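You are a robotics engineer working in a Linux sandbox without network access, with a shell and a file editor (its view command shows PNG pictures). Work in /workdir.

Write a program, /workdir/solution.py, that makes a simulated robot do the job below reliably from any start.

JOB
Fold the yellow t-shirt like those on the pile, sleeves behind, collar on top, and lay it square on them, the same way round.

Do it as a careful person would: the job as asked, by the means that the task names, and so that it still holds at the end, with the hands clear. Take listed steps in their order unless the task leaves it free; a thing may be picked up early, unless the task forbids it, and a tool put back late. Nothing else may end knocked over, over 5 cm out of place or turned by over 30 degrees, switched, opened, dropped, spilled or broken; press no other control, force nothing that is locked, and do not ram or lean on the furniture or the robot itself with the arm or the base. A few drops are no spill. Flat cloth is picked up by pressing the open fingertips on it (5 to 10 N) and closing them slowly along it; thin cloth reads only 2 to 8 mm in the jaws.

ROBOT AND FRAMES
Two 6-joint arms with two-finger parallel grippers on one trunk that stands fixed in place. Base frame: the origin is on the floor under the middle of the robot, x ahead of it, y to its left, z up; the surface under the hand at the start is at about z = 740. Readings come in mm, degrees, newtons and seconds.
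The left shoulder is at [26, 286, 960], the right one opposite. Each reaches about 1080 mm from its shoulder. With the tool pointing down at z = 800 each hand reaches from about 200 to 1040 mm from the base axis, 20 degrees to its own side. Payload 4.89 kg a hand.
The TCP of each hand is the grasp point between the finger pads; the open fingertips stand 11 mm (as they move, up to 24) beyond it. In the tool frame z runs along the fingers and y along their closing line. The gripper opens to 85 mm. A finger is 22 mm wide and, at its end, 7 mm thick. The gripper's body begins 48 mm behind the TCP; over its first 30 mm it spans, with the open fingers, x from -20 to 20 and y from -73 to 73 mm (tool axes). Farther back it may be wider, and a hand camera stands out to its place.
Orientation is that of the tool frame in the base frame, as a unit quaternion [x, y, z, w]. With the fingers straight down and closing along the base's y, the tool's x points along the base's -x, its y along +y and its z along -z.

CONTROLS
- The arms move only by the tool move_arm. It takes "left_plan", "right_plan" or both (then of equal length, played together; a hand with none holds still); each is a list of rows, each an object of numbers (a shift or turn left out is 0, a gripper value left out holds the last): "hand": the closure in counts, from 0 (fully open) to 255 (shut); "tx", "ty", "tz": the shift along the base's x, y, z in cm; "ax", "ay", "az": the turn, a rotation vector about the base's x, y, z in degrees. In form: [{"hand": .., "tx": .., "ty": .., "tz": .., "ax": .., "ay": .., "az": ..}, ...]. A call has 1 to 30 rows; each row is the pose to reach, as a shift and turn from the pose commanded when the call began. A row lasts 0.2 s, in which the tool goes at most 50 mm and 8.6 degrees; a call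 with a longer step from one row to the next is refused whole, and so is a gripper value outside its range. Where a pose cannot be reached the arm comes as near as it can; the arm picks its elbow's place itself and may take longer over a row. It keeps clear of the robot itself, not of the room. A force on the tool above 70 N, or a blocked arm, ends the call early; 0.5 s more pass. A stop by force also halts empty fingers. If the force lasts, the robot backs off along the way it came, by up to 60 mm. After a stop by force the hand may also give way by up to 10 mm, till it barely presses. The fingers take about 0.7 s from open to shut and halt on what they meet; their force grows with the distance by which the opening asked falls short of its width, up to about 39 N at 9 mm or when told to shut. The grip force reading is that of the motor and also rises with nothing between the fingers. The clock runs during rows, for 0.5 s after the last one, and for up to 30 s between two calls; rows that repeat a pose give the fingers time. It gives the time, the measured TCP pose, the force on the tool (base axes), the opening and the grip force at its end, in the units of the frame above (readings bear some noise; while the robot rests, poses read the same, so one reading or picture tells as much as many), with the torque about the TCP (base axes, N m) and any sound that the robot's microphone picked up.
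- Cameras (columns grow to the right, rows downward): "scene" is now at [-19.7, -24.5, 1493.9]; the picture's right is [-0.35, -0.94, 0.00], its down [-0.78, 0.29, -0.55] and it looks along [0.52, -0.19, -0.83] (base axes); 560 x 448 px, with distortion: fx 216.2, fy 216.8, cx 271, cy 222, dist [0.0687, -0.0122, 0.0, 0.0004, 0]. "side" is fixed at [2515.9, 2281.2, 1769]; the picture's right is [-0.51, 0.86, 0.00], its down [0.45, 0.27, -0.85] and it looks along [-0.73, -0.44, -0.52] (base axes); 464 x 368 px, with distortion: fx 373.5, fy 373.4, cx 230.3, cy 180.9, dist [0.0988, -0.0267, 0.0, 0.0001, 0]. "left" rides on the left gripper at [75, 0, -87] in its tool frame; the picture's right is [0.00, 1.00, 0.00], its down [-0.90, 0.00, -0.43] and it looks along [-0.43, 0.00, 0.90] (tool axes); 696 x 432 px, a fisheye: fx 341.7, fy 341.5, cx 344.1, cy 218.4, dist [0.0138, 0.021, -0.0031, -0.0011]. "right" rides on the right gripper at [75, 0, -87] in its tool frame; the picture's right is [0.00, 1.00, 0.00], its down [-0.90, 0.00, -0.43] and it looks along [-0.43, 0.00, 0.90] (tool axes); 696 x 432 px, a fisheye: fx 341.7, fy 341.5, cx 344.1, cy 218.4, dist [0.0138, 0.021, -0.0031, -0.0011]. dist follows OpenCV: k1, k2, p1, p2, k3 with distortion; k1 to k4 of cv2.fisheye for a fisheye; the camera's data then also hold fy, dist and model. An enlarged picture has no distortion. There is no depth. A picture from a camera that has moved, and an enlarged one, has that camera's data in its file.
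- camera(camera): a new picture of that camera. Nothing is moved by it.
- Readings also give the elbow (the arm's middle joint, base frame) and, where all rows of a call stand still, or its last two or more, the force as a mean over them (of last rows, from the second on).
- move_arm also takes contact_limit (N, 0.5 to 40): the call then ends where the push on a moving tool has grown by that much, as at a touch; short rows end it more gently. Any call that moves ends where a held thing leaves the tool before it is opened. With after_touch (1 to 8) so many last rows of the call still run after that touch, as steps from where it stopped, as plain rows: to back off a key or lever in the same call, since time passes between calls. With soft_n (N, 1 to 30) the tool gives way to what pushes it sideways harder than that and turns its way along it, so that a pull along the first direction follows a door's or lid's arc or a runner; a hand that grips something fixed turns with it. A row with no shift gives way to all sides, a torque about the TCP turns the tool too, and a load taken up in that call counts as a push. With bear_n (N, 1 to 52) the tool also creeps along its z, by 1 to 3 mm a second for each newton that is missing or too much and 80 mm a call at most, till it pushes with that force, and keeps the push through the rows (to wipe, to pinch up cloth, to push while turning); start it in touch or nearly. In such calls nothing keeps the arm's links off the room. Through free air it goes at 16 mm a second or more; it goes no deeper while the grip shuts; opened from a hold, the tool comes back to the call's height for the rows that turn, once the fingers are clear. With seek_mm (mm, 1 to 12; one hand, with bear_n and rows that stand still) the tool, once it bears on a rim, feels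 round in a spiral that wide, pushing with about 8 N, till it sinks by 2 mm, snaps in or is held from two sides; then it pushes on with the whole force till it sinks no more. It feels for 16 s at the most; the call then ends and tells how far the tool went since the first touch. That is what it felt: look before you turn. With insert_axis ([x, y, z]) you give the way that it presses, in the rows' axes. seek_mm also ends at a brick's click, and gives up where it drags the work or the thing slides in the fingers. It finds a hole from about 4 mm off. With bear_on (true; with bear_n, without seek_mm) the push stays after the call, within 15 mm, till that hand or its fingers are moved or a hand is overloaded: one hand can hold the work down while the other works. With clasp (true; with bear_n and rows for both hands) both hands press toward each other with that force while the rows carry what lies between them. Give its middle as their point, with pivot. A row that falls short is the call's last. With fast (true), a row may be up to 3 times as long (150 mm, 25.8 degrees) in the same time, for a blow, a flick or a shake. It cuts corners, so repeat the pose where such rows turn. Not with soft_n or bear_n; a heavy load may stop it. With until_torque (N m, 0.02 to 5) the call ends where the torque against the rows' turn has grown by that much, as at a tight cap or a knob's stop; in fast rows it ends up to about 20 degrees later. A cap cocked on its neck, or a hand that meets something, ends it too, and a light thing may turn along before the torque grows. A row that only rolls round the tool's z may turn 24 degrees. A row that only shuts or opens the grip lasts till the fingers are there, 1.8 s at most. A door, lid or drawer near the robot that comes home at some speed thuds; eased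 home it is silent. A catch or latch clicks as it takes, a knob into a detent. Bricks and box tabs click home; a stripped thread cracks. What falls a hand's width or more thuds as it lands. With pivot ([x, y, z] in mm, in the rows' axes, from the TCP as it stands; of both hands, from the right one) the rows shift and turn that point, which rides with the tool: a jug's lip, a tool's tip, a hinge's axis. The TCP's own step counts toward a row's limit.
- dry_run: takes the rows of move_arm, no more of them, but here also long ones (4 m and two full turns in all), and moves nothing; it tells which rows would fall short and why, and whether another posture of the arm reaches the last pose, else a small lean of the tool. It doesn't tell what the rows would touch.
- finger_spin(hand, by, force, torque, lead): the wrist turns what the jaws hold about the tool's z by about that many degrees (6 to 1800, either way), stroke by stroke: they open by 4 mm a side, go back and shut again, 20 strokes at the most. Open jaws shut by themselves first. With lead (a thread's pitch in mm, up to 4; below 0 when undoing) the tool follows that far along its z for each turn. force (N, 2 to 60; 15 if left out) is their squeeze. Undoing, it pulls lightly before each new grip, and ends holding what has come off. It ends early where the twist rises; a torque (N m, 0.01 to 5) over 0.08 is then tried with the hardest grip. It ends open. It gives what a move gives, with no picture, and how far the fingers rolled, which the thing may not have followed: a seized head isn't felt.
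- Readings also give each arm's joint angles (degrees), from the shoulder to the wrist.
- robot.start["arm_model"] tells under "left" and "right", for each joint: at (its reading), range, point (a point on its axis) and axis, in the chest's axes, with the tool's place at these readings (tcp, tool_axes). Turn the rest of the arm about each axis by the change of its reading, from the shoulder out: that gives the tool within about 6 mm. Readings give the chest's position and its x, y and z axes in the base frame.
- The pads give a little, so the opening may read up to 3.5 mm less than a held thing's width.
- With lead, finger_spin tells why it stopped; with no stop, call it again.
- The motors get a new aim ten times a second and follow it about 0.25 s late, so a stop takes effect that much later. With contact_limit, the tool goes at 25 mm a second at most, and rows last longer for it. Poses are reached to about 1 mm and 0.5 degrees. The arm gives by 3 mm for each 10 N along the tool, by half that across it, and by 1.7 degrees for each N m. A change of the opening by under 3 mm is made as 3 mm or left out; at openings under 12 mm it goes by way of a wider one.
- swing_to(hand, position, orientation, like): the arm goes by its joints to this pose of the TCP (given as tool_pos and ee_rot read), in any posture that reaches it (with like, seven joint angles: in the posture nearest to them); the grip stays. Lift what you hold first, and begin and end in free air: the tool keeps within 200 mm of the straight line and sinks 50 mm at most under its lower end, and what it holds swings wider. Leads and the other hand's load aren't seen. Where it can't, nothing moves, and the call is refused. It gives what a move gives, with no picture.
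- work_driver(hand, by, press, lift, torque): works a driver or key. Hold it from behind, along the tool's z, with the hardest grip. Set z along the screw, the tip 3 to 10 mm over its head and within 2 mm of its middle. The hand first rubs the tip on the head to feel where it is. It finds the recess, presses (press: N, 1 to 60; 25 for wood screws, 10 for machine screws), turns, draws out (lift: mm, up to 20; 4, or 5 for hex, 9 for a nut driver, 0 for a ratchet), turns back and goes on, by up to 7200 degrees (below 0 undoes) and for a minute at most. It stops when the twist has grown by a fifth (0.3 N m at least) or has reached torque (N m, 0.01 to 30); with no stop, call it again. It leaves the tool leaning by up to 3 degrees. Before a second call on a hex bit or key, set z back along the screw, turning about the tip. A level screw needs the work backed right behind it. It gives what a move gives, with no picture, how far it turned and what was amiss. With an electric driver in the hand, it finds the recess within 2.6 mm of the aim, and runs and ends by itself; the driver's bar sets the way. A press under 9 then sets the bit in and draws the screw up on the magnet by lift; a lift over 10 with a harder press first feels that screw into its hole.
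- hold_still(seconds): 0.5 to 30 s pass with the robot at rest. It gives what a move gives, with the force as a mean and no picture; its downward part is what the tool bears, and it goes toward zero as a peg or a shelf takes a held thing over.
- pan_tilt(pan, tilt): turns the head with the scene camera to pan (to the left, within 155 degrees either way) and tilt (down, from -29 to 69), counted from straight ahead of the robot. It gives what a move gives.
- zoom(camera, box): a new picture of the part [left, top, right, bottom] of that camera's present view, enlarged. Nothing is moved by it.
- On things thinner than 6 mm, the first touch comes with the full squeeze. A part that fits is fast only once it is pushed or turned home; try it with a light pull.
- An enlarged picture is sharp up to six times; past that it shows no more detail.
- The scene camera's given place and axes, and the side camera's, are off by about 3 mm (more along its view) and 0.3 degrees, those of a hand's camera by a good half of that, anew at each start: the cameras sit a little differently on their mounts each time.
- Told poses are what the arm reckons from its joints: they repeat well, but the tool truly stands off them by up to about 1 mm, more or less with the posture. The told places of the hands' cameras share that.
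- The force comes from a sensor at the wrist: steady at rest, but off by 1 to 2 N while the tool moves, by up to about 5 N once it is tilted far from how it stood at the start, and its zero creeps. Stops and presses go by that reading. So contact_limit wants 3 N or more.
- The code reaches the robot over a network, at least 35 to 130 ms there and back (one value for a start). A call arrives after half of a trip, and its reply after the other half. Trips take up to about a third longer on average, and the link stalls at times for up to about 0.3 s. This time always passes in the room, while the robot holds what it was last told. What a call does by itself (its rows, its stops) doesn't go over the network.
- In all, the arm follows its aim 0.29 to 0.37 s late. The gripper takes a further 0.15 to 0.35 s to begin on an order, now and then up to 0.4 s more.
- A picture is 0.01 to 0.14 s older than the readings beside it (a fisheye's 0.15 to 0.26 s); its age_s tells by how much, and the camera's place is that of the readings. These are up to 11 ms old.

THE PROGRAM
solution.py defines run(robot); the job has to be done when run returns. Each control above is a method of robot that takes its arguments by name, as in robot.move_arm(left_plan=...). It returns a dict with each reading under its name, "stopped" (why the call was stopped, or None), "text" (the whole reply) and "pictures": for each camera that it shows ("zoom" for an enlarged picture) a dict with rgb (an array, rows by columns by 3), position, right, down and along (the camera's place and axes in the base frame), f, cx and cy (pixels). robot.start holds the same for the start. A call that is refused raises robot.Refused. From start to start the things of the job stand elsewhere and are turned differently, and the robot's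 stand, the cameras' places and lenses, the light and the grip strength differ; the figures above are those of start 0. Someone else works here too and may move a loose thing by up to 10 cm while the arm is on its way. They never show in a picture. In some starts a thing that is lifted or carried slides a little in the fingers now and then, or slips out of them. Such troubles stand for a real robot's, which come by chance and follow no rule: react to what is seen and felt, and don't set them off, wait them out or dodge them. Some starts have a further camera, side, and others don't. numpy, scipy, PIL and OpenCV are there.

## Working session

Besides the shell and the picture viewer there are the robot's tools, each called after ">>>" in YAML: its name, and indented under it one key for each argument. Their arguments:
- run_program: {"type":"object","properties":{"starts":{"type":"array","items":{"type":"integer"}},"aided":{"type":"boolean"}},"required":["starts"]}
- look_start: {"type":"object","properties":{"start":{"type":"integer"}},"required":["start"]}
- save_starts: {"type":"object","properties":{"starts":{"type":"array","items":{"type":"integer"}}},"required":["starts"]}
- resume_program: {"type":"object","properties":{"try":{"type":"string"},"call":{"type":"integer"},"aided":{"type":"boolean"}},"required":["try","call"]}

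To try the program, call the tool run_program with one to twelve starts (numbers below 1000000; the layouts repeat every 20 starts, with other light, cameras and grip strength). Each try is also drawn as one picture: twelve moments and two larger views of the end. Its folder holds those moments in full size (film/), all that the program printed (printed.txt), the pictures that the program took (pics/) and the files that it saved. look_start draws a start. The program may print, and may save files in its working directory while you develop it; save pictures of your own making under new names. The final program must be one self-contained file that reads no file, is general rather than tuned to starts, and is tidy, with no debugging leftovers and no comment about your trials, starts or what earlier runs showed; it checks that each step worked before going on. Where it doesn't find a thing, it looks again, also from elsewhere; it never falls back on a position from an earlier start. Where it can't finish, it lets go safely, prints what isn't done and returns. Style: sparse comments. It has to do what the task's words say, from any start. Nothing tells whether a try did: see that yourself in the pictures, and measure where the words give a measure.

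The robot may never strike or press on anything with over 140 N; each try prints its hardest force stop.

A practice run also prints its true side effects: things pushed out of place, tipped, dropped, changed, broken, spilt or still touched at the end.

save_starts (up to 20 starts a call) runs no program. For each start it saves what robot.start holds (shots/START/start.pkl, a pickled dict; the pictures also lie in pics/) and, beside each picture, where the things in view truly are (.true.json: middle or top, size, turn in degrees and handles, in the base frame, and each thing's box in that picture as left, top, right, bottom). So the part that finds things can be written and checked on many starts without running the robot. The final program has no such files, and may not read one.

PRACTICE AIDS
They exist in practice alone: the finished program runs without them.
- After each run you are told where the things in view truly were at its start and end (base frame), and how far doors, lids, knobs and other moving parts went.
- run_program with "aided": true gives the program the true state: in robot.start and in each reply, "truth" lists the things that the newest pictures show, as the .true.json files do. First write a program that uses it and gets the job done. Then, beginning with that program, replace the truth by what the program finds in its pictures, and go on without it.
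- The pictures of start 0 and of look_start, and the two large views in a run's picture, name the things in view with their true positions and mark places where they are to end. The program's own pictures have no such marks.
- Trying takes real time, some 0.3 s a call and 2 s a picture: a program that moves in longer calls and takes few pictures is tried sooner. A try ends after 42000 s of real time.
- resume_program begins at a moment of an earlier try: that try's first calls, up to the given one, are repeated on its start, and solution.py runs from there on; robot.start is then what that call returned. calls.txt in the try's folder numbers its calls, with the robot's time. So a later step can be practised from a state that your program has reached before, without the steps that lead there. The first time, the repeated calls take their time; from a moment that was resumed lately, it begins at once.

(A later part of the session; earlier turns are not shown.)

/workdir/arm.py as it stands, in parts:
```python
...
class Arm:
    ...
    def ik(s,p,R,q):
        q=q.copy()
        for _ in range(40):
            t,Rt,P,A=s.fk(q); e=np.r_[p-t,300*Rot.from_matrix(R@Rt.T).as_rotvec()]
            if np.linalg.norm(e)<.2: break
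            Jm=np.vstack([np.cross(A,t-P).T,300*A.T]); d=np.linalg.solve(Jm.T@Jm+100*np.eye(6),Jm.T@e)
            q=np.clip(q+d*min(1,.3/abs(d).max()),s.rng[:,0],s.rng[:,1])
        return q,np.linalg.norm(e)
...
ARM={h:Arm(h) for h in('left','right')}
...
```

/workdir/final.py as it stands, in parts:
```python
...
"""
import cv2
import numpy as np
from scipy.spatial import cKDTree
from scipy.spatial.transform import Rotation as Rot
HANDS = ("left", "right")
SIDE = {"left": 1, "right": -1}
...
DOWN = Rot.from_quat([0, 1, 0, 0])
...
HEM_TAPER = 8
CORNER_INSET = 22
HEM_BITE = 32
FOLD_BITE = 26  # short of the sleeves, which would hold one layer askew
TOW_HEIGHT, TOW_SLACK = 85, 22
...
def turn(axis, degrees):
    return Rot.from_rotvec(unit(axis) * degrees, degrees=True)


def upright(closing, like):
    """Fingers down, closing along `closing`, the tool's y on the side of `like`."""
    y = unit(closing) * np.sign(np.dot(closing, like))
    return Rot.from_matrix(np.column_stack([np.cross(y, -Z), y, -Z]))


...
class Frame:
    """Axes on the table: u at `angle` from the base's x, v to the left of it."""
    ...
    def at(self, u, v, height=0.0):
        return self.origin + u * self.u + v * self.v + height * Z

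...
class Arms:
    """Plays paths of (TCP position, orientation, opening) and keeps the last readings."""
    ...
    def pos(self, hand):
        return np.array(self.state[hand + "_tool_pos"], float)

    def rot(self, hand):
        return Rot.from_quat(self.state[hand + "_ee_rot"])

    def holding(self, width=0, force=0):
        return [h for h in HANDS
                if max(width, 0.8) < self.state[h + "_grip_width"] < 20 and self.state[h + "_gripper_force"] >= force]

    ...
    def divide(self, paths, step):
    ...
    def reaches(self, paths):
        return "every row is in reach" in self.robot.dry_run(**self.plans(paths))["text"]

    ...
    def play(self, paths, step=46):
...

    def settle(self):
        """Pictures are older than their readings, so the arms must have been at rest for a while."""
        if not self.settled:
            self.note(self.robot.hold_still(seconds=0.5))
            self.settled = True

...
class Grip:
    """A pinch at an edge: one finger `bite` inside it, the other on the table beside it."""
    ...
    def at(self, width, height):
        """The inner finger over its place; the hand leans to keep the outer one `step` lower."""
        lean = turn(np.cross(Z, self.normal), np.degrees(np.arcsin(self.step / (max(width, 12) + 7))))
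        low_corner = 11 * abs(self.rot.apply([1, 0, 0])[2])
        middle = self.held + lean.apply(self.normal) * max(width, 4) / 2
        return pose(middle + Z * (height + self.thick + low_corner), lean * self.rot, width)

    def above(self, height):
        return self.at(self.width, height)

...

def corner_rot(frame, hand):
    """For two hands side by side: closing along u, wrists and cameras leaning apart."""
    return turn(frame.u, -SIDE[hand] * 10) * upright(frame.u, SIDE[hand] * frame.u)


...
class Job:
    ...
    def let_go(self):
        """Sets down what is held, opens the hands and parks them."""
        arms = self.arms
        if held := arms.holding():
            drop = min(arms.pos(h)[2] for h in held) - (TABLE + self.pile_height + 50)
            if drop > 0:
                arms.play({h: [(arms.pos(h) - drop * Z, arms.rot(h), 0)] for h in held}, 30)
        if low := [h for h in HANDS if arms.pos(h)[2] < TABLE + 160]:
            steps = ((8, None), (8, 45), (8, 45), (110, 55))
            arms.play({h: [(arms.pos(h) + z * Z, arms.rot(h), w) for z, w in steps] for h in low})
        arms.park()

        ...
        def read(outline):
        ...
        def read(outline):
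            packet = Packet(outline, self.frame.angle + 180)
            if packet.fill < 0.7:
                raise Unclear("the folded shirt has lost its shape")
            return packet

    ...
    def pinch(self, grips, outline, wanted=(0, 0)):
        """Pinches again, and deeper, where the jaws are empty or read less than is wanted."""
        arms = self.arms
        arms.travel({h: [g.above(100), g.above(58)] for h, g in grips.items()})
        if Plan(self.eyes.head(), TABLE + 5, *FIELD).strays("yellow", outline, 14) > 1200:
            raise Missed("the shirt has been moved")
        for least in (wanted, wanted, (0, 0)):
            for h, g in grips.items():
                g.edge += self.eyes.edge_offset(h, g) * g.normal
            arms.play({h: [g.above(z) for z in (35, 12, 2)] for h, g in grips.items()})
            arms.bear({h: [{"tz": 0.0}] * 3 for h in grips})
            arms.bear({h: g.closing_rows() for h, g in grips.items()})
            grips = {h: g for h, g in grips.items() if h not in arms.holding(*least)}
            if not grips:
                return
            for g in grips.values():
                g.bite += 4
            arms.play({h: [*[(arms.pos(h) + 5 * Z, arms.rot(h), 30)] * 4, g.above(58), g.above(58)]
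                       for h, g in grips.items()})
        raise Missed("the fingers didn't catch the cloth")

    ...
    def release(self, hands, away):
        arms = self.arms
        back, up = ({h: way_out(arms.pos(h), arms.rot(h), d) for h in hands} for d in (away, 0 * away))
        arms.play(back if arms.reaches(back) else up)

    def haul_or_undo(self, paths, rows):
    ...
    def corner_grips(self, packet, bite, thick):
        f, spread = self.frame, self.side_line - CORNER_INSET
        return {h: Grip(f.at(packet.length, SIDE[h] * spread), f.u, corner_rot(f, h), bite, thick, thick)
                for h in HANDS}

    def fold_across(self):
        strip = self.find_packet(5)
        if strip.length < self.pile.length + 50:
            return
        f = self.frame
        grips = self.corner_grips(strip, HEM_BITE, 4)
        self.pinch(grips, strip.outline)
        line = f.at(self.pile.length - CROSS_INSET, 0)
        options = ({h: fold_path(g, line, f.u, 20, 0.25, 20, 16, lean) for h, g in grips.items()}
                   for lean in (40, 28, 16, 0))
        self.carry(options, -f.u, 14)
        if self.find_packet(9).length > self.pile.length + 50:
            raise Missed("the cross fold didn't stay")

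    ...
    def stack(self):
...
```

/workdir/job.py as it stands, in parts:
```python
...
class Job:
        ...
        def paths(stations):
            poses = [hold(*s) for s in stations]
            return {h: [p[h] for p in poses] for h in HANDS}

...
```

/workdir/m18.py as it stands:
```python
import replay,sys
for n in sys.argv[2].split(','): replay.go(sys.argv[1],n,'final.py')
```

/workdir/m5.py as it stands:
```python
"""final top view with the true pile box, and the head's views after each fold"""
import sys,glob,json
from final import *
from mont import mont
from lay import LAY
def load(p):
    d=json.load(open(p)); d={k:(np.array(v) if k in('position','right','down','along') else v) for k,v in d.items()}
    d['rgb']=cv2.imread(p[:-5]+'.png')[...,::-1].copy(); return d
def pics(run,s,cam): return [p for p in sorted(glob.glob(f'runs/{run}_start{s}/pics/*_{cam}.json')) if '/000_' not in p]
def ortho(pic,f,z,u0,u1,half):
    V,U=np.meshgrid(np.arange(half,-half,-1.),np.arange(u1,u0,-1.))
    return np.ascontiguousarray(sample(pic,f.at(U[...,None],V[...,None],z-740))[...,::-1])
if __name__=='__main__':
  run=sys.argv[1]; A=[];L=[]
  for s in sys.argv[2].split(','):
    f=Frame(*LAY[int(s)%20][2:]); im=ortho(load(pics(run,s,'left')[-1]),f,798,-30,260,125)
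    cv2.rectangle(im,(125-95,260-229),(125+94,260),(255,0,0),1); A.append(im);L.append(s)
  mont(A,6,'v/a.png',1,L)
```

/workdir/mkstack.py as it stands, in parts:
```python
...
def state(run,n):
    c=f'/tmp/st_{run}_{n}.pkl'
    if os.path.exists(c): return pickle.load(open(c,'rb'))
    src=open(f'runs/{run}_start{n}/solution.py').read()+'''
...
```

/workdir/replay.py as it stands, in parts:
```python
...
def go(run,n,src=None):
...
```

View /workdir/runs/083_start96616/film.png

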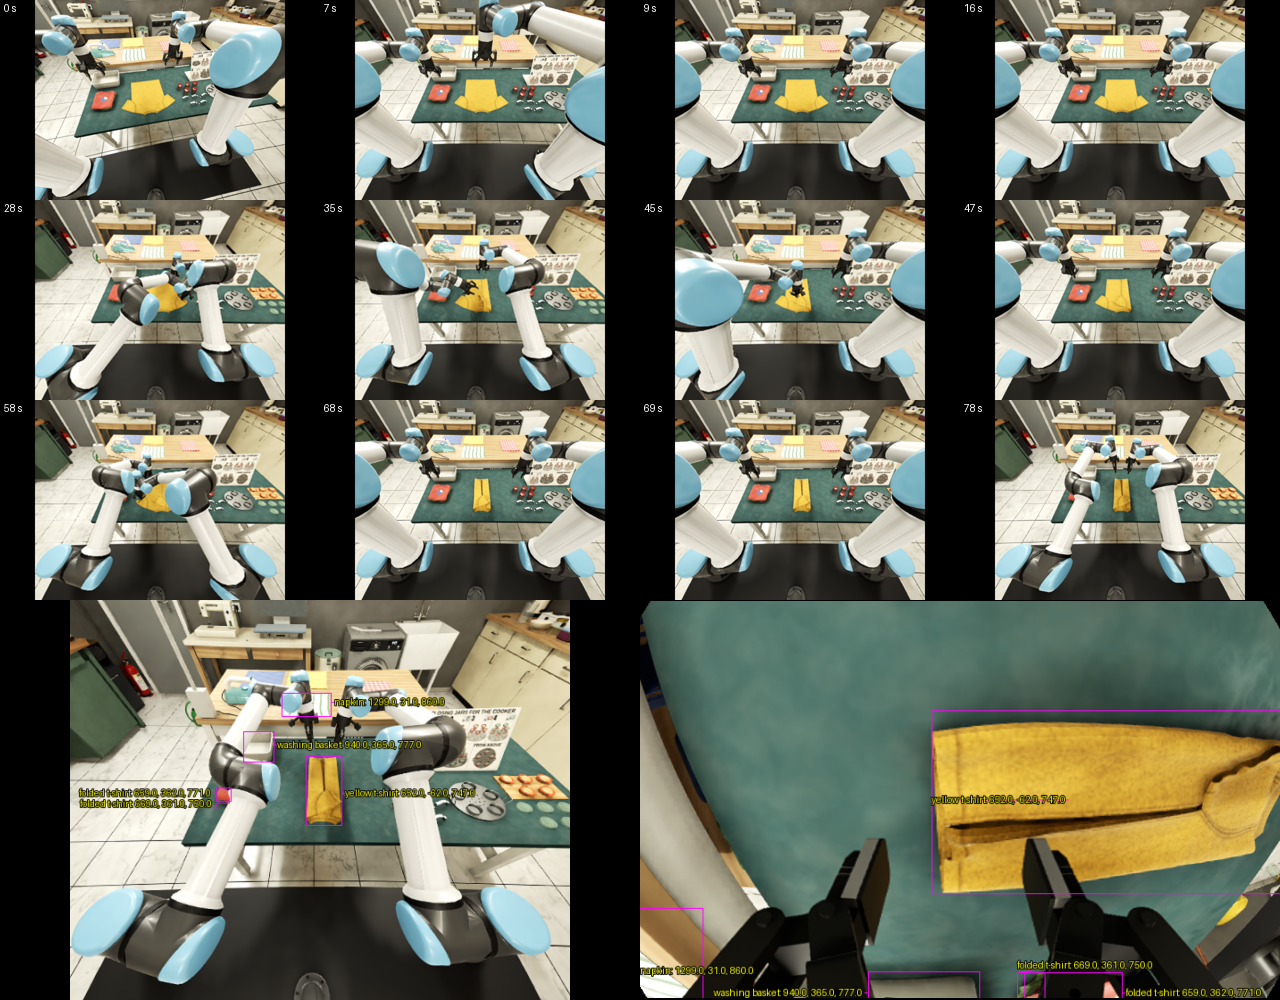

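View /workdir/v/a.png

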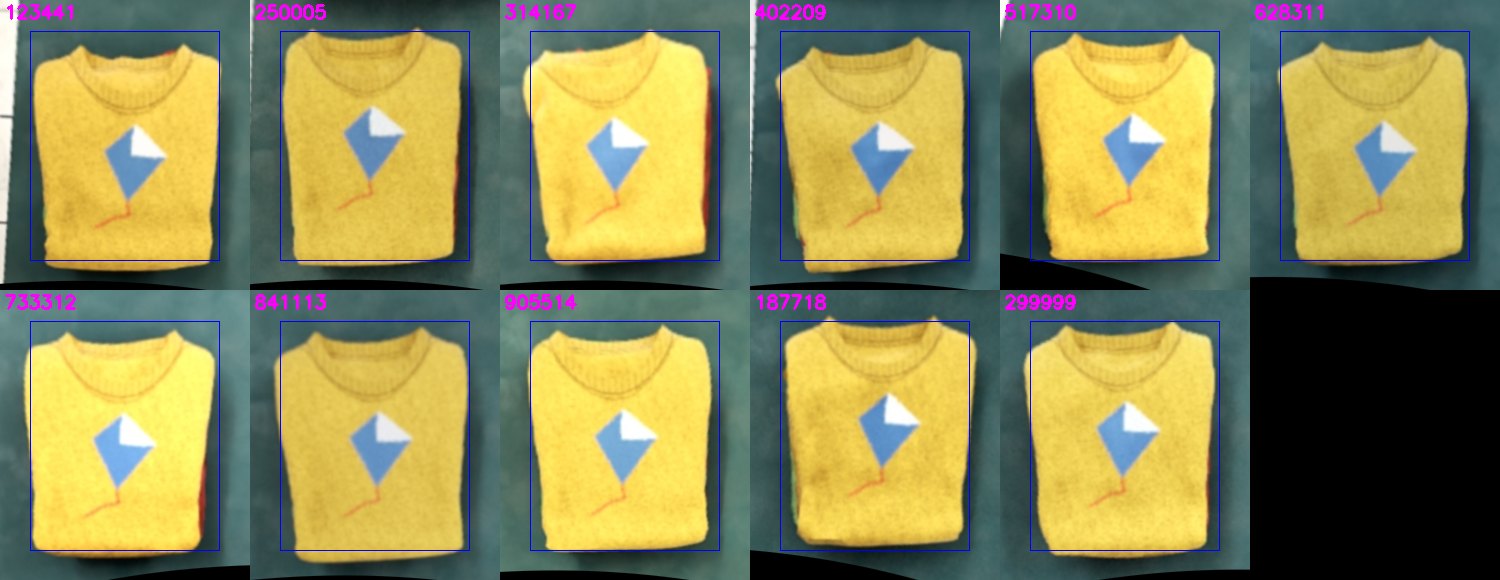

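```bash
cd /workdir && cat replay.py; cat lay.py | head -30
```

```text
"""replays a try's own pictures, in order, to its own program (ideal arms) and logs what it derived"""
import sys,glob,json,pickle,importlib.util,numpy as np,cv2,io,contextlib
from scipy.spatial.transform import Rotation as Rot
from m5 import load,ortho
from lay import LAY
def go(run,n,src=None):
    d=f'runs/{run}_start{n}'
    sp=importlib.util.spec_from_file_location('S',src or d+'/solution.py'); M=importlib.util.module_from_spec(sp); sp.loader.exec_module(M)
    out={'off':[]}
    class Robot:
        class Refused(Exception): pass
        def __init__(s):
            s.start=pickle.load(open(f'shots/{int(n)%20}/start.pkl','rb')); s.st={k:v for k,v in s.start.items() if k!='pictures'}
            s.P={c:[p for p in sorted(glob.glob(f'{d}/pics/*_{c}.json')) if '/000_' not in p] for c in('scene','zoom','left','right')}
        def reply(s,**k): return dict(s.st,stopped=None,text='',**k)
        def pan_tilt(s,**k): return s.reply()
        def hold_still(s,**k): return s.reply()
        def dry_run(s,**k): return {'text':'every row is in reach'}
        def move_arm(s,bear_n=None,**k):
            assert len({len(v) for v in k.values()})==1
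            for key,rows in k.items():
                h=key[:-5]; p0=np.array(s.st[h+'_tool_pos']); r0=Rot.from_quat(s.st[h+'_ee_rot']); pp,rp=p0,r0
                assert 1<=len(rows)<=30
                for r in rows:
                    p=p0+10*np.array([r.get(a,0) for a in('tx','ty','tz')]); q=Rot.from_rotvec([r.get(a,0) for a in('ax','ay','az')],degrees=True)*r0
                    assert np.linalg.norm(p-pp)<=50 and np.degrees((q*rp.inv()).magnitude())<=8.6; pp,rp=p,q
                    if 'hand' in r: s.st[h+'_grip_width']=max(6.5,85*(1-r['hand']/255)); s.st[h+'_gripper_force']=20
                s.st[h+'_tool_pos']=list(p); s.st[h+'_ee_rot']=list(q.as_quat())
            return s.reply()
        def camera(s,camera):
            if not s.P[camera]: raise s.Refused('no more pictures')
            return s.reply(pictures={camera:load(s.P[camera].pop(0))})
        def zoom(s,camera,box): return s.camera('zoom')
    ROOM={0:(30,0),1:(60,0),4:(0,15),8:(0,15),10:(45,15),11:(60,0),12:(15,0),13:(105,0),18:(0,30)}
    r=Robot()
    # which side went first: the left hand is at the hem (far) for the left side
    hov=load(r.P['right'][-4]) if len(r.P['right'])>=4 else None
    room=ROOM.get(int(n)%20,(0,0))
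    if hov is not None: room=(0,room[1]) if hov['position'][0]>LAY[int(n)%20][0][0]+260 else (max(room[0],15),0)
    M.Job.room_needed=lambda s,side:room[side>0]
    def wrap(o,name,fn):
        old=getattr(o,name)
        def new(*a,**k): v=old(*a,**k); fn(v,*a); return v
        setattr(o,name,new)
    wrap(M,'hanging_skew',lambda v,*a:out.update(skew=round(v,1)))
    wrap(M.Eyes,'edge_offset',lambda v,*a:out['off'].append(int(v)))
    wrap(M.Job,'check_side',lambda v,*a:out.setdefault('side',[]).append(int(v)))
    wrap(M.Job,'find_packet',lambda v,*a:out.update(pk=(int(v.length),int(v.width),round(float(v.fill),2))))
    wrap(M.Plan,'strays',lambda v,*a:v and out.setdefault('stray',[]).append(v))
    pf=M.Frame(*LAY[int(n)%20][2:])
    wrap(M.Job,'measure_pile',lambda v,j:out.update(pile=(*[int(x) for x in pf.local(j.pile.middle)-[114.5,0]],round(float(j.pile.frame.angle-pf.angle),1),int(j.pile_height))))
    with contextlib.redirect_stdout(io.StringIO()) as f: M.run(r)
    im=ortho(load([p for p in sorted(glob.glob(f'{d}/pics/*_left.json'))][-1]),pf,798,-30,260,150)
    m=M.coloured(im[...,::-1],'yellow'); V=np.arange(150,-150,-1); U=np.arange(260,-30,-1)
    if m.sum()>20000:
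        out['mid']=[int((V[m[260-u]].max()+V[m[260-u]].min())/2) for u in(30,110,190)]
        out['w']=[int(np.ptp(V[m[260-u]])) for u in(30,110,190)]; out['v']=(int(V[m.any(0)].min()),int(V[m.any(0)].max())); out['u']=(int(U[m.any(1)].min()),int(U[m.any(1)].max()))
    t=f.getvalue()
    print(n,str(out).replace("'",'').replace(', ',',').replace('np.float64',''),'' if t.startswith('The shirt') else t[:90].replace('\n',' '))
if __name__=='__main__':
    for n in sys.argv[2].split(','): go(sys.argv[1],n,sys.argv[3] if len(sys.argv)>3 else None)
LAY={0: ([308.0, -153.4], 1.4, [400.2, 299.0], -3.0), 1: ([390.1, -110.5], 5.2, [356.2, 348.0], 3.0), 2: ([265.0, -115.2], 4.0, [359.1, 292.0], -2.0), 3: ([315.0, -15.2], 4.0, [443.1, 371.1], 8.0), 4: ([315.0, -16.2], 4.1, [415.1, 361.1], 8.0), 5: ([321.0, -15.3], 4.4, [432.1, 436.0], 2.0), 6: ([268.0, 0.9], 3.6, [370.3, 446.0], -4.0), 7: ([365.0, -15.2], 4.0, [408.1, 377.0], 2.0), 8: ([315.0, -66.2], 4.1, [459.1, 305.0], 2.0), 9: ([415.0, -16.2], 4.1, [509.1, 390.0], 2.0), 10: ([365.0, -116.2], 4.1, [369.9, 232.5], 15.0), 11: ([338.3, -98.9], 9.9, [351.6, 351.1], 6.0), 12: ([326.1, -92.0], 6.7, [309.1, 389.9], -8.0), 13: ([370.1, -167.6], 5.3, [385.1, 278.0], 2.0), 14: ([351.2, 8.1], 9.7, [414.3, 461.0], 4.0), 15: ([315.0, -66.2], 4.1, [440.4, 328.1], 5.0), 16: ([425.0, -53.0], 0.1, [545.3, 370.0], -4.0), 17: ([340.0, 46.8], 4.1, [402.2, 488.0], 3.0), 18: ([315.0, 33.8], 4.1, [402.1, 384.2], 11.0), 19: ([294.1, -34.4], 4.7, [352.6, 437.9], -6.0)}
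```

```bash
cd /workdir && python3 - <<'E'
import json,glob,pickle
import numpy as np
d=pickle.load(open(sorted(glob.glob('shots/*/start.pkl'))[0],'rb'))
np.set_printoptions(suppress=True,precision=2)
print(d['arm_model'])
for f in sorted(glob.glob('runs/083_start96616/pics/*.json'))[:4]:
    print(f,json.load(open(f)).get('position'))
print(open('runs/083_start96616/calls.txt').read()[:400])
E
ls *.py | tr '\n' ' '
```

```text
{'left': {'at': [14.43, 6.19, 0.0, 96.87, 103.07, 89.98, 14.48], 'range': [[-170.0, 170.0], [-95.0, 112.0], [0.0, 0.0], [2.0, 164.0], [-66.0, 273.0], [-170.0, 170.0], [-175.0, 175.0]], 'point': [[60.0, 420.0, 0.0], [25.6, 286.3, 0.0], [25.6, 286.3, 0.0], [102.6, 401.8, 422.5], [472.4, 306.7, 333.9], [440.8, 183.7, 333.9], [537.7, 158.7, 233.9]], 'axis': [[0.0, 0.0, -1.0], [0.2492, 0.9685, 0.0], [0.0, 0.0, 0.0], [0.2492, 0.9685, 0.0], [-0.2492, -0.9685, 0.0], [0.9685, -0.2492, 0.0002], [-0.0001, 0.0003, 1.0]], 'slides': [False, False, False, False, False, False, False], 'tcp': [537.7, 158.7, 91.9], 'tool_axes': [[-1.0, -0.0009, -0.0001], [-0.0009, 1.0, -0.0003], [0.0001, -0.0003, -1.0]]}, 'right': {'at': [-13.1, 13.62, 0.0, 89.95, 103.51, 90.01, -13.17], 'range': [[-170.0, 170.0], [-95.0, 112.0], [0.0, 0.0], [2.0, 164.0], [-66.0, 273.0], [-170.0, 170.0], [-175.0, 175.0]], 'point': [[60.0, -420.0, 0.0], [91.3, -285.6, 0.0], [91.3, -285.6, 0.0], [159.1, -435.9, 413.0], [530.2, -522.2, 321.1], [559.0, -398.6, 321.1], [656.3, -421.2, 221.0]], 'axis': [[0.0, 0.0, 1.0], [0.2267, 0.974, 0.0], [0.0, 0.0, 0.0], [0.2267, 0.974, 0.0], [-0.2267, -0.974, 0.0], [-0.974, 0.2267, 0.0011], [-0.0011, 0.0001, -1.0]], 'slides': [False, False, False, False, False, False, False], 'tcp': [656.2, -421.2, 78.9], 'tool_axes': [[-1.0, -0.0012, 0.0011], [-0.0012, 1.0, 0.0001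], [-0.0011, 0.0001, -1.0]]}}
runs/083_start96616/pics/000_left.json [529.2, 282.9, 1163.4]
runs/083_start96616/pics/000_right.json [581.8, -267.6, 1158.6]
runs/083_start96616/pics/000_scene.json [-11.6, -13.8, 1500.2]
runs/083_start96616/pics/000_side.json [3123.6, 706.1, 1711.0]
1 0.1 s dry_run
2 1.4 s move_arm
3 2.6 s pan_tilt
4 2.7 s camera
5 3.2 s zoom
6 5.5 s move_arm
7 6.6 s hold_still
8 6.7 s camera
9 7.0 s camera
10 9.1 s move_arm
11 9.2 s camera
12 9.5 s zoom
13 11.0 s move_arm
14 12.1 s hold_still
15 12.2 s camera
16 13.7 s move_arm
17 14.8 s hold_still
18 14.9 s camera
19 16.4 s move_arm
20 16.5 s camera
21 16.9 s zoom
22 17.1 s dry_run
23 17.2 s dry_run
24 17.3
arm.py core.py dev.py dry1.py dry2.py e1.py e2.py e3.py e4.py e5.py fake.py final.py final_014.py final_015.py final_027.py final_032.py final_043.py final_055.py final_063.py final_070.py final_072.py final_079.py final_080.py final_081.py ids.py job.py job_007.py job_009.py lay.py lib.py m1.py m10.py m11.py m12.py m13.py m14.py m15.py m16.py m17.py m18.py m19.py m2.py m20.py m21.py m22.py m23.py m3.py m4.py m5.py m6.py m7.py m8.py m9.py mk2.py mkcross.py mkdev.py mkend.py mkexp.py mkfrom.py mkinj.py mklog.py mkpeek.py mkread.py mksq.py mkstack.py mktruth.py mock.py mont.py probe.py replay.py show.py sol_010.py solution.py t1.py t10.py t11.py t12.py t13.py t14.py t2.py t3.py t4.py t5.py t6.py t7.py t8.py t9.py var.py w1.py w2.py w3.py w4.py w5.py w6.py w7.py x1.py x2.py zs.py 
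```

```bash
cd /workdir && cat > y1.py <<'E'
import replay,sys,re
src=open('final.py').read()
src=src.replace("        grips = self.corner_grips(strip, HEM_BITE, 4)\n","        grips = self.corner_grips(strip, HEM_BITE, 4)\n        import sys; print('STRIP',f.origin.round(1),round(f.angle,2),round(strip.length,1),round(self.side_line,1),[(h,g.above(100)[0].round(1)) for h,g in grips.items()],file=sys.stderr)\n")
open('/tmp/f2.py','w').write(src)
for a in sys.argv[1:]:
    r,n=a.split(':')
    try: replay.go(r,n,'/tmp/f2.py')
    except Exception as e: print(n,repr(e))
E
python3 y1.py 083:96616 082:816 080:616 083:402209 081:809 2>&1 | cut -c1-300; cat arm.py | head -70
```

```text
STRIP [429.9 -60.8 740. ] -1.08 452.7 84.0 [('left', array([875.7,  -3. , 867.7])), ('right', array([ 873.2, -135.3,  867.7]))]
STRIP [431.6 -59.8 740. ] 0.44 450.2 85.2 [('left', array([873.3,  10.9, 867.7])), ('right', array([ 874.3, -123.8,  867.7]))]
STRIP [412.2 -40.4 740. ] 7.05 451.9 84.1 [('left', array([844.7,  79.8, 867.7])), ('right', array([861. , -51.7, 867.7]))]
STRIP [417.9 -21.2 740. ] 3.68 454.4 84.4 [('left', array([859.2,  73.9, 867.7])), ('right', array([867.7, -59. , 867.7]))]
96616 {off: [-2,-3,1,2],pile: (-2,0,0.5,45),side: [79,77],pk: (452,163,0.91)} Stopped: no more pictures. Not done: folding the shirt across, laying it square on the pil
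816 {off: [0,-5,5,2,-1,-1,-10,-10],pile: (-2,3,0.5,40),side: [80,78],pk: (234,173,0.91),skew: (0.2),mid: [10,7,5],w: [168,178,186],v: (-90,101),u: (-2,230)} 
616 IndexError('list index out of range')
402209 {off: [3,2,0,-1,-3,-1,-17,-8],pile: (-4,-1,1.4,42),side: [78,74],pk: (234,163,0.89),skew: (0.4),mid: [-5,0,1],w: [165,175,172],v: (-88,98),u: (-12,222)} 
809 {off: [-1,0,-1,1,-4,-5,-16,-9],pile: (-5,0,1.2,45),side: [79,74],pk: (230,163,0.93),skew: (2.8),mid: [-1,-1,-2],w: [164,176,182],v: (-95,93),u: (-11,217)} 
import numpy as np,pickle
from scipy.spatial.transform import Rotation as Rot
M=pickle.load(open('shots/0/start.pkl','rb'))['arm_model']
J=[0,1,3,4,5,6]; CH=np.array([0,0,960.])
def rod(a,t):
    K=np.array([[0,-a[2],a[1]],[a[2],0,-a[0]],[-a[1],a[0],0]]); return np.eye(3)+np.sin(t)*K+(1-np.cos(t))*K@K
class Arm:
    def __init__(s,h):
        m=M[h]; s.h=h; s.q0=np.radians(np.array(m['at'])[J]); s.P=np.array(m['point'])[J]+CH; s.A=np.array(m['axis'])[J]
        s.A/=np.linalg.norm(s.A,axis=1)[:,None]
        s.tcp=np.array(m['tcp'])+CH; s.R=Rot.from_matrix(np.array(m['tool_axes']).T).as_matrix(); s.rng=np.radians(np.array(m['range'])[J])
    def fk(s,q):
        R=np.eye(3);t=np.zeros(3);P=[];A=[]
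        for i in range(6):
            P.append(R@s.P[i]+t);A.append(R@s.A[i]); Q=rod(s.A[i],q[i]-s.q0[i])
            t=t+R@(s.P[i]-Q@s.P[i]);R=R@Q
        return R@s.tcp+t,R@s.R,np.array(P),np.array(A)
    def ik(s,p,R,q):
        q=q.copy()
        for _ in range(40):
            t,Rt,P,A=s.fk(q); e=np.r_[p-t,300*Rot.from_matrix(R@Rt.T).as_rotvec()]
            if np.linalg.norm(e)<.2: break
            Jm=np.vstack([np.cross(A,t-P).T,300*A.T]); d=np.linalg.solve(Jm.T@Jm+100*np.eye(6),Jm.T@e)
            q=np.clip(q+d*min(1,.3/abs(d).max()),s.rng[:,0],s.rng[:,1])
        return q,np.linalg.norm(e)
    def caps(s,q):
        t,R,P,A=s.fk(q); u=lambda v:v/np.linalg.norm(v)
        n=u(P[4]-P[3]); z=R[:,2]; w=u(P[5]-P[4])
        e2=P[2]+n*131
        return {'sh':(P[0],P[1],62),'upper':(P[1],e2,58),'elbow':(e2+n*20,P[2],60),'fore':(P[2],P[3],44),'w1':(P[3],P[4]+n*20,44),
          'w2':(P[4]-w*20,P[5],44),'w3':(P[5]-z*20,t-z*90,44),'grip':(t-z*60+R[:,1]*45,t-z*60-R[:,1]*45,22),'fing':(t-z*50,t+z*12,18),'cam':(t-z*110+R[:,0]*40,t-z*97+R[:,0]*80,22)}
def seg(a,b,c,d):
    s=np.linspace(0,1,15)[:,None]; P=a+(b-a)*s; v=d-c; k=np.clip((P-c)@v/(v@v),0,1)
    return np.linalg.norm(P-c-k[:,None]*v,axis=1).min()
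ARM={h:Arm(h) for h in('left','right')}
def gap(ql,qr):
    A,B=ARM['left'].caps(ql),ARM['right'].caps(qr)
    return min((seg(*a[:2],*b[:2])-a[2]-b[2],i,j) for i,a in A.items() for j,b in B.items())
def trace(paths,q=None):
    q=q or {h:ARM[h].q0 for h in ARM}; out=[]; q=dict(q)
    for i in range(max(len(p) for p in paths.values())):
        err=0
        for h,p in paths.items():
            p=p[min(i,len(p)-1)]; q[h],e=ARM[h].ik(np.asarray(p[0],float),p[1].as_matrix(),q[h]); err=max(err,e)
        out.append((*gap(q['left'],q['right']),err,min(np.degrees(q[h][2]) for h in q)))
    return out,q
```

```bash
cd /workdir && cat > y2.py <<'E'
from final import *
import arm
np.set_printoptions(suppress=True,precision=1)
def q_for(h,goal):
    A=arm.ARM[h]; q=A.q0; p0=np.array([600.,SIDE[h]*330,1010]); q,_=A.ik(p0,DOWN.as_matrix(),q)
    for t in np.linspace(0,1,12):
        r=Rot.from_rotvec((goal[1]*DOWN.inv()).as_rotvec()*t)*DOWN
        q,e=A.ik(p0+(goal[0]-p0)*t,r.as_matrix(),q)
    return np.degrees(q),e
if __name__=='__main__':
  for name,o,a,L in (('96616',(429.9,-60.8),-1.08,452.7),('816',(431.6,-59.8),.44,450.2),('402209',(417.9,-21.2),3.68,454.4)):
    f=Frame(o,a)
    for step in (4,0):
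        for z in (100,58,0):
            out=[]
            for h in HANDS:
                g=Grip(f.at(L,SIDE[h]*62),f.u,corner_rot(f,h),32,4,step)
                q,e=q_for(h,g.above(z)); out.append(f'{h} elbow {q[2]:.1f} err {e:.1f}')
            g=Grip(f.at(L,62),f.u,corner_rot(f,'left'),32,4,step)
            q,e=q_for('left',g.at(0,0))
            print(name,step,z,out,'shut',round(q[2],1),round(e,1))
E
python3 y2.py
```

```text
96616 4 100 ['left elbow 2.0 err 63.5', 'right elbow 39.1 err 0.1'] shut 2.0 94.8
96616 4 58 ['left elbow 8.0 err 0.1', 'right elbow 41.9 err 0.1'] shut 2.0 94.8
96616 4 0 ['left elbow 15.6 err 0.1', 'right elbow 44.3 err 0.1'] shut 2.0 94.8
96616 0 100 ['left elbow 21.8 err 0.0', 'right elbow 46.9 err 0.0'] shut 38.3 0.1
96616 0 58 ['left elbow 26.1 err 0.0', 'right elbow 49.3 err 0.0'] shut 38.3 0.1
96616 0 0 ['left elbow 29.2 err 0.0', 'right elbow 51.2 err 0.0'] shut 38.3 0.1
816 4 100 ['left elbow 11.5 err 0.0', 'right elbow 36.5 err 0.1'] shut 6.3 0.2
816 4 58 ['left elbow 18.6 err 0.1', 'right elbow 39.6 err 0.1'] shut 6.3 0.2
816 4 0 ['left elbow 22.9 err 0.0', 'right elbow 42.0 err 0.1'] shut 6.3 0.2
816 0 100 ['left elbow 27.4 err 0.0', 'right elbow 44.8 err 0.0'] shut 41.8 0.1
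816 0 58 ['left elbow 31.0 err 0.0', 'right elbow 47.3 err 0.0'] shut 41.8 0.1
816 0 0 ['left elbow 33.8 err 0.2', 'right elbow 49.3 err 0.0'] shut 41.8 0.1
402209 4 100 ['left elbow 37.7 err 0.1', 'right elbow 27.8 err 0.0'] shut 36.6 0.1
402209 4 58 ['left elbow 40.6 err 0.1', 'right elbow 31.6 err 0.0'] shut 36.6 0.1
402209 4 0 ['left elbow 42.9 err 0.1', 'right elbow 34.6 err 0.2'] shut 36.6 0.1
402209 0 100 ['left elbow 45.3 err 0.0', 'right elbow 38.0 err 0.1'] shut 55.5 0.0
402209 0 58 ['left elbow 47.7 err 0.0', 'right elbow 40.8 err 0.1'] shut 55.5 0.0
402209 0 0 ['left elbow 49.6 err 0.0', 'right elbow 43.0 err 0.1'] shut 55.5 0.0
```

```bash
cd /workdir && cat > y3.py <<'E'
"""least elbow bend of each kind of move, replayed on the arm model"""
import sys,re,glob,collections,numpy as np,io,contextlib
import arm,replay
src=open(sys.argv[1]).read()
src+='''
import arm as _arm, inspect as _in, builtins as _b
_plans=Arms.plans
_Q={h:_arm.ARM[h].q0 for h in HANDS}
def _trace(self,paths):
    names=[f.function for f in _in.stack()[2:8] if f.function not in('play','haul','haul_on','haul_or_undo','attempt','travel','work','run','new','go','_play','_bear')]
    for h,path in paths.items():
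        for p,r,w in path:
            _Q[h],e=_arm.ARM[h].ik(np.asarray(p,float),r.as_matrix(),_Q[h])
            _b.LOG.append(('/'.join(names[:2]),h,float(np.degrees(_Q[h][2])),e))
_p=Arms.play
def _play(self,paths,step=46):
    _trace(self,self.divide(paths,step)); return _p(self,paths,step)
Arms.play=_play
'''
open('/tmp/f3.py','w').write(src)
import builtins
from multiprocessing import Pool
def one(d):
    builtins.LOG=[]; run,n=re.match(r'runs/(\d+)_start(\d+)',d).groups()
    with contextlib.redirect_stdout(io.StringIO()):
        try: replay.go(run,n,'/tmp/f3.py')
        except Exception as e: pass
    return n,builtins.LOG
D=[d for r in sys.argv[2:] for d in sorted(glob.glob(f'runs/{r}_start*')) if glob.glob(d+'/film.png')]
R=collections.defaultdict(dict)
for n,log in Pool(2).map(one,D):
    for k,h,el,e in log: R[k,h][n]=min(R[k,h].get(n,999),el)
for k,v in R.items(): print(k,[(n,round(x)) for n,x in sorted(v.items(),key=lambda t:t[1])[:4]])
E
time python3 y3.py final.py 081 082 083
```

```text
('park/find', 'left') [('816', 28), ('96616', 29), ('809', 47), ('402209', 48)]
('park/find', 'right') [('809', 45), ('402209', 45), ('816', 51), ('814', 52)]
('calibrate/survey', 'right') [('816', 74), ('96616', 74), ('801', 83), ('123441', 84)]
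('from_above/pile', 'left') [('816', 79), ('96616', 80), ('402209', 87), ('809', 87)]
('pinch/fold_side', 'left') [('816', 36), ('96616', 36), ('800', 42), ('123441', 49)]
('pinch/fold_side', 'right') [('809', 51), ('402209', 51), ('816', 56), ('814', 57)]
('fold_side/fold_first_side', 'left') [('813', 50), ('841113', 51), ('123441', 52), ('801', 53)]
('fold_side/fold_first_side', 'right') [('187718', 67), ('818', 68), ('804', 74), ('123441', 78)]
('carry/fold_side', 'left') [('816', 14), ('96616', 17), ('809', 41), ('402209', 42)]
('carry/fold_side', 'right') [('809', 38), ('402209', 38), ('816', 46), ('814', 47)]
('release/carry', 'left') [('816', 2), ('96616', 2), ('809', 33), ('402209', 34)]
('release/carry', 'right') [('809', 30), ('402209', 30), ('816', 39), ('814', 40)]
('pinch/fold_across', 'left') [('96616', 2), ('816', 12), ('809', 38), ('402209', 45)]
('pinch/fold_across', 'right') [('809', 28), ('402209', 28), ('816', 37), ('905514', 39)]
('carry/fold_across', 'left') [('816', 35), ('809', 51), ('402209', 57), ('801', 59)]
('carry/fold_across', 'right') [('402209', 44), ('809', 45), ('816', 50), ('905514', 52)]
('pinch/stack', 'left') [('816', 76), ('809', 86), ('123441', 89), ('801', 90)]
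('pinch/stack', 'right') [('402209', 84), ('809', 87), ('801', 89), ('816', 89)]
('stack', 'left') [('816', 79), ('809', 90), ('801', 93), ('123441', 93)]
('stack', 'right') [('817', 26), ('814', 32), ('905514', 34), ('250005', 39)]
('carry/stack', 'left') [('816', 117), ('402209', 124), ('809', 125), ('808', 134)]
('carry/stack', 'right') [('817', 27), ('814', 33), ('905514', 35), ('250005', 40)]
('park/one', 'left') [('816', 88), ('402209', 93), ('809', 93), ('808', 98)]
('park/one', 'right') [('817', 62), ('905514', 67), ('814', 68), ('806', 71)]
('from_above/packet_on_pile', 'left') [('816', 81), ('402209', 88), ('809', 88), ('808', 94)]
('pat_flat/one', 'left') [('816', 85), ('402209', 92), ('809', 93), ('808', 98)]
('calibrate/survey', 'left') [('402209', 68), ('809', 68), ('314167', 76), ('807', 77)]
('smooth_sleeve/one', 'left') [('96616', 73), ('402209', 82), ('807', 88), ('250005', 95)]
('smooth_sleeve/one', 'right') [('809', 85), ('402209', 85), ('816', 88), ('123441', 92)]
('let_go/one', 'left') [('96616', 2)]
('let_go/one', 'right') [('96616', 32)]
('park/let_go', 'left') [('96616', 21)]
('park/let_go', 'right') [('96616', 43)]
real	1m41.081s
user	2m34.329s
sys	0m23.924s
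```

```bash
cd /workdir && python3 - <<'E'
s=open('final.py').read()
def rep(a,b):
    global s
    assert s.count(a)==1,a
    s=s.replace(a,b)
rep('''import cv2
import numpy as np
''','''from contextlib import suppress

import cv2
import numpy as np
''')
rep('''def corner_rot(frame, hand):
    """For two hands side by side: closing along u, wrists and cameras leaning apart."""
    return turn(frame.u, -SIDE[hand] * 10) * upright(frame.u, SIDE[hand] * frame.u)
''','''def corner_rot(frame, hand, splay=10):
    """For two hands side by side: closing along u, wrists and cameras leaning apart."""
    return turn(frame.u, -SIDE[hand] * splay) * upright(frame.u, SIDE[hand] * frame.u)
''')
rep('''        f, spread = self.frame, self.side_line - CORNER_INSET
        return {h: Grip(f.at(packet.length, SIDE[h] * spread), f.u, corner_rot(f, h), bite, thick, thick)
                for h in HANDS}
''','''        """Grips for the far corners; near the end of their reach the wrists stay nearer to the shoulders."""
        f, spread = self.frame, self.side_line - CORNER_INSET
        for step, splay in ((thick, 10), (0, 10), (0, 20)):
            grips = {h: Grip(f.at(packet.length, SIDE[h] * spread), f.u, corner_rot(f, h, splay), bite, thick, step)
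                     for h in HANDS}
            if all(self.arms.reaches({h: [(p + SPARE_REACH * f.u, rot, 0) for p, rot, _ in (g.above(100), g.at(0, 0))]})
                   for h, g in grips.items()):
                break
        return grips
''')
rep('''CORNER_INSET = 22
''','''CORNER_INSET = 22
SPARE_REACH = 8
''')
rep('''    def settle(self):
''','''    def withdraw(self, paths):
        """Draws opening hands off the work, as far as their reach allows."""
        with suppress(Short):
            self.play(paths)

    def settle(self):
''')
rep('''            arms.play({h: [(arms.pos(h) + z * Z, arms.rot(h), w) for z, w in steps] for h in low})
''','''            arms.withdraw({h: [(arms.pos(h) + z * Z, arms.rot(h), w) for z, w in steps] for h in low})
''')
rep('''        arms.play(back if arms.reaches(back) else up)
''','''        arms.withdraw(back if arms.reaches(back) else up)
''')
open('final.py','w').write(s)
E
diff final_081.py final.py; awk 'length>120{print FILENAME": "FNR": "length}' final.py; timeout 500 python3 m18.py 082 816 2>&1 | tail -3
cat > mkvar.py <<'E'
"""forces the hem pinch's fall-backs on some layouts and logs the choice"""
s=open('final.py').read()
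s=s.replace("for step, splay in ((thick, 10), (0, 10), (0, 20)):","for step, splay in variants(self, thick):")
s=s.replace("""                break
        return grips
""","""                break
        print('corner', thick, step, splay, f.origin.round(), round(f.angle, 1), round(packet.length))
        return grips
""")
s=s.replace("""            grips = {h: g for h, g in grips.items() if h not in arms.holding(*least)}
""","""            print('jaws', [(round(arms.state[h + '_grip_width'], 1), round(arms.state[h + '_gripper_force'])) for h in grips])
            grips = {h: g for h, g in grips.items() if h not in arms.holding(*least)}
""")
s+='''

def variants(job, thick):
    x, y = job.shirt.frame.origin[:2]
    if thick == 4 and not (x > 400 and y < -35):
        return ((0, 20),)
    return ((thick, 10), (0, 10), (0, 20))
'''
open('solution.py','w').write(s)
E
python3 mkvar.py; python3 -c "import solution"
```

```text
5a6,7
> from contextlib import suppress
> 
30a33
> SPARE_REACH = 8
357a361,365
>     def withdraw(self, paths):
>         """Draws opening hands off the work, as far as their reach allows."""
>         with suppress(Short):
>             self.play(paths)
> 
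533c541
< def corner_rot(frame, hand):
---
> def corner_rot(frame, hand, splay=10):
535c543
<     return turn(frame.u, -SIDE[hand] * 10) * upright(frame.u, SIDE[hand] * frame.u)
---
>     return turn(frame.u, -SIDE[hand] * splay) * upright(frame.u, SIDE[hand] * frame.u)
609c617
<             arms.play({h: [(arms.pos(h) + z * Z, arms.rot(h), w) for z, w in steps] for h in low})
---
>             arms.withdraw({h: [(arms.pos(h) + z * Z, arms.rot(h), w) for z, w in steps] for h in low})
696c704
<         arms.play(back if arms.reaches(back) else up)
---
>         arms.withdraw(back if arms.reaches(back) else up)
803a812
>         """Grips for the far corners; near the end of their reach the wrists stay nearer to the shoulders."""
805,806c814,820
<         return {h: Grip(f.at(packet.length, SIDE[h] * spread), f.u, corner_rot(f, h), bite, thick, thick)
<                 for h in HANDS}
---
>         for step, splay in ((thick, 10), (0, 10), (0, 20)):
>             grips = {h: Grip(f.at(packet.length, SIDE[h] * spread), f.u, corner_rot(f, h, splay), bite, thick, step)
>                      for h in HANDS}
>             if all(self.arms.reaches({h: [(p + SPARE_REACH * f.u, rot, 0) for p, rot, _ in (g.above(100), g.at(0, 0))]})
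>                    for h, g in grips.items()):
>                 break
>         return grips
816 {off: [0,-5,5,2,-1,-1,-10,-10],pile: (-2,3,0.5,40),side: [80,78],pk: (234,173,0.91),skew: (0.2),mid: [10,7,5],w: [168,178,186],v: (-90,101),u: (-2,230)} 
```

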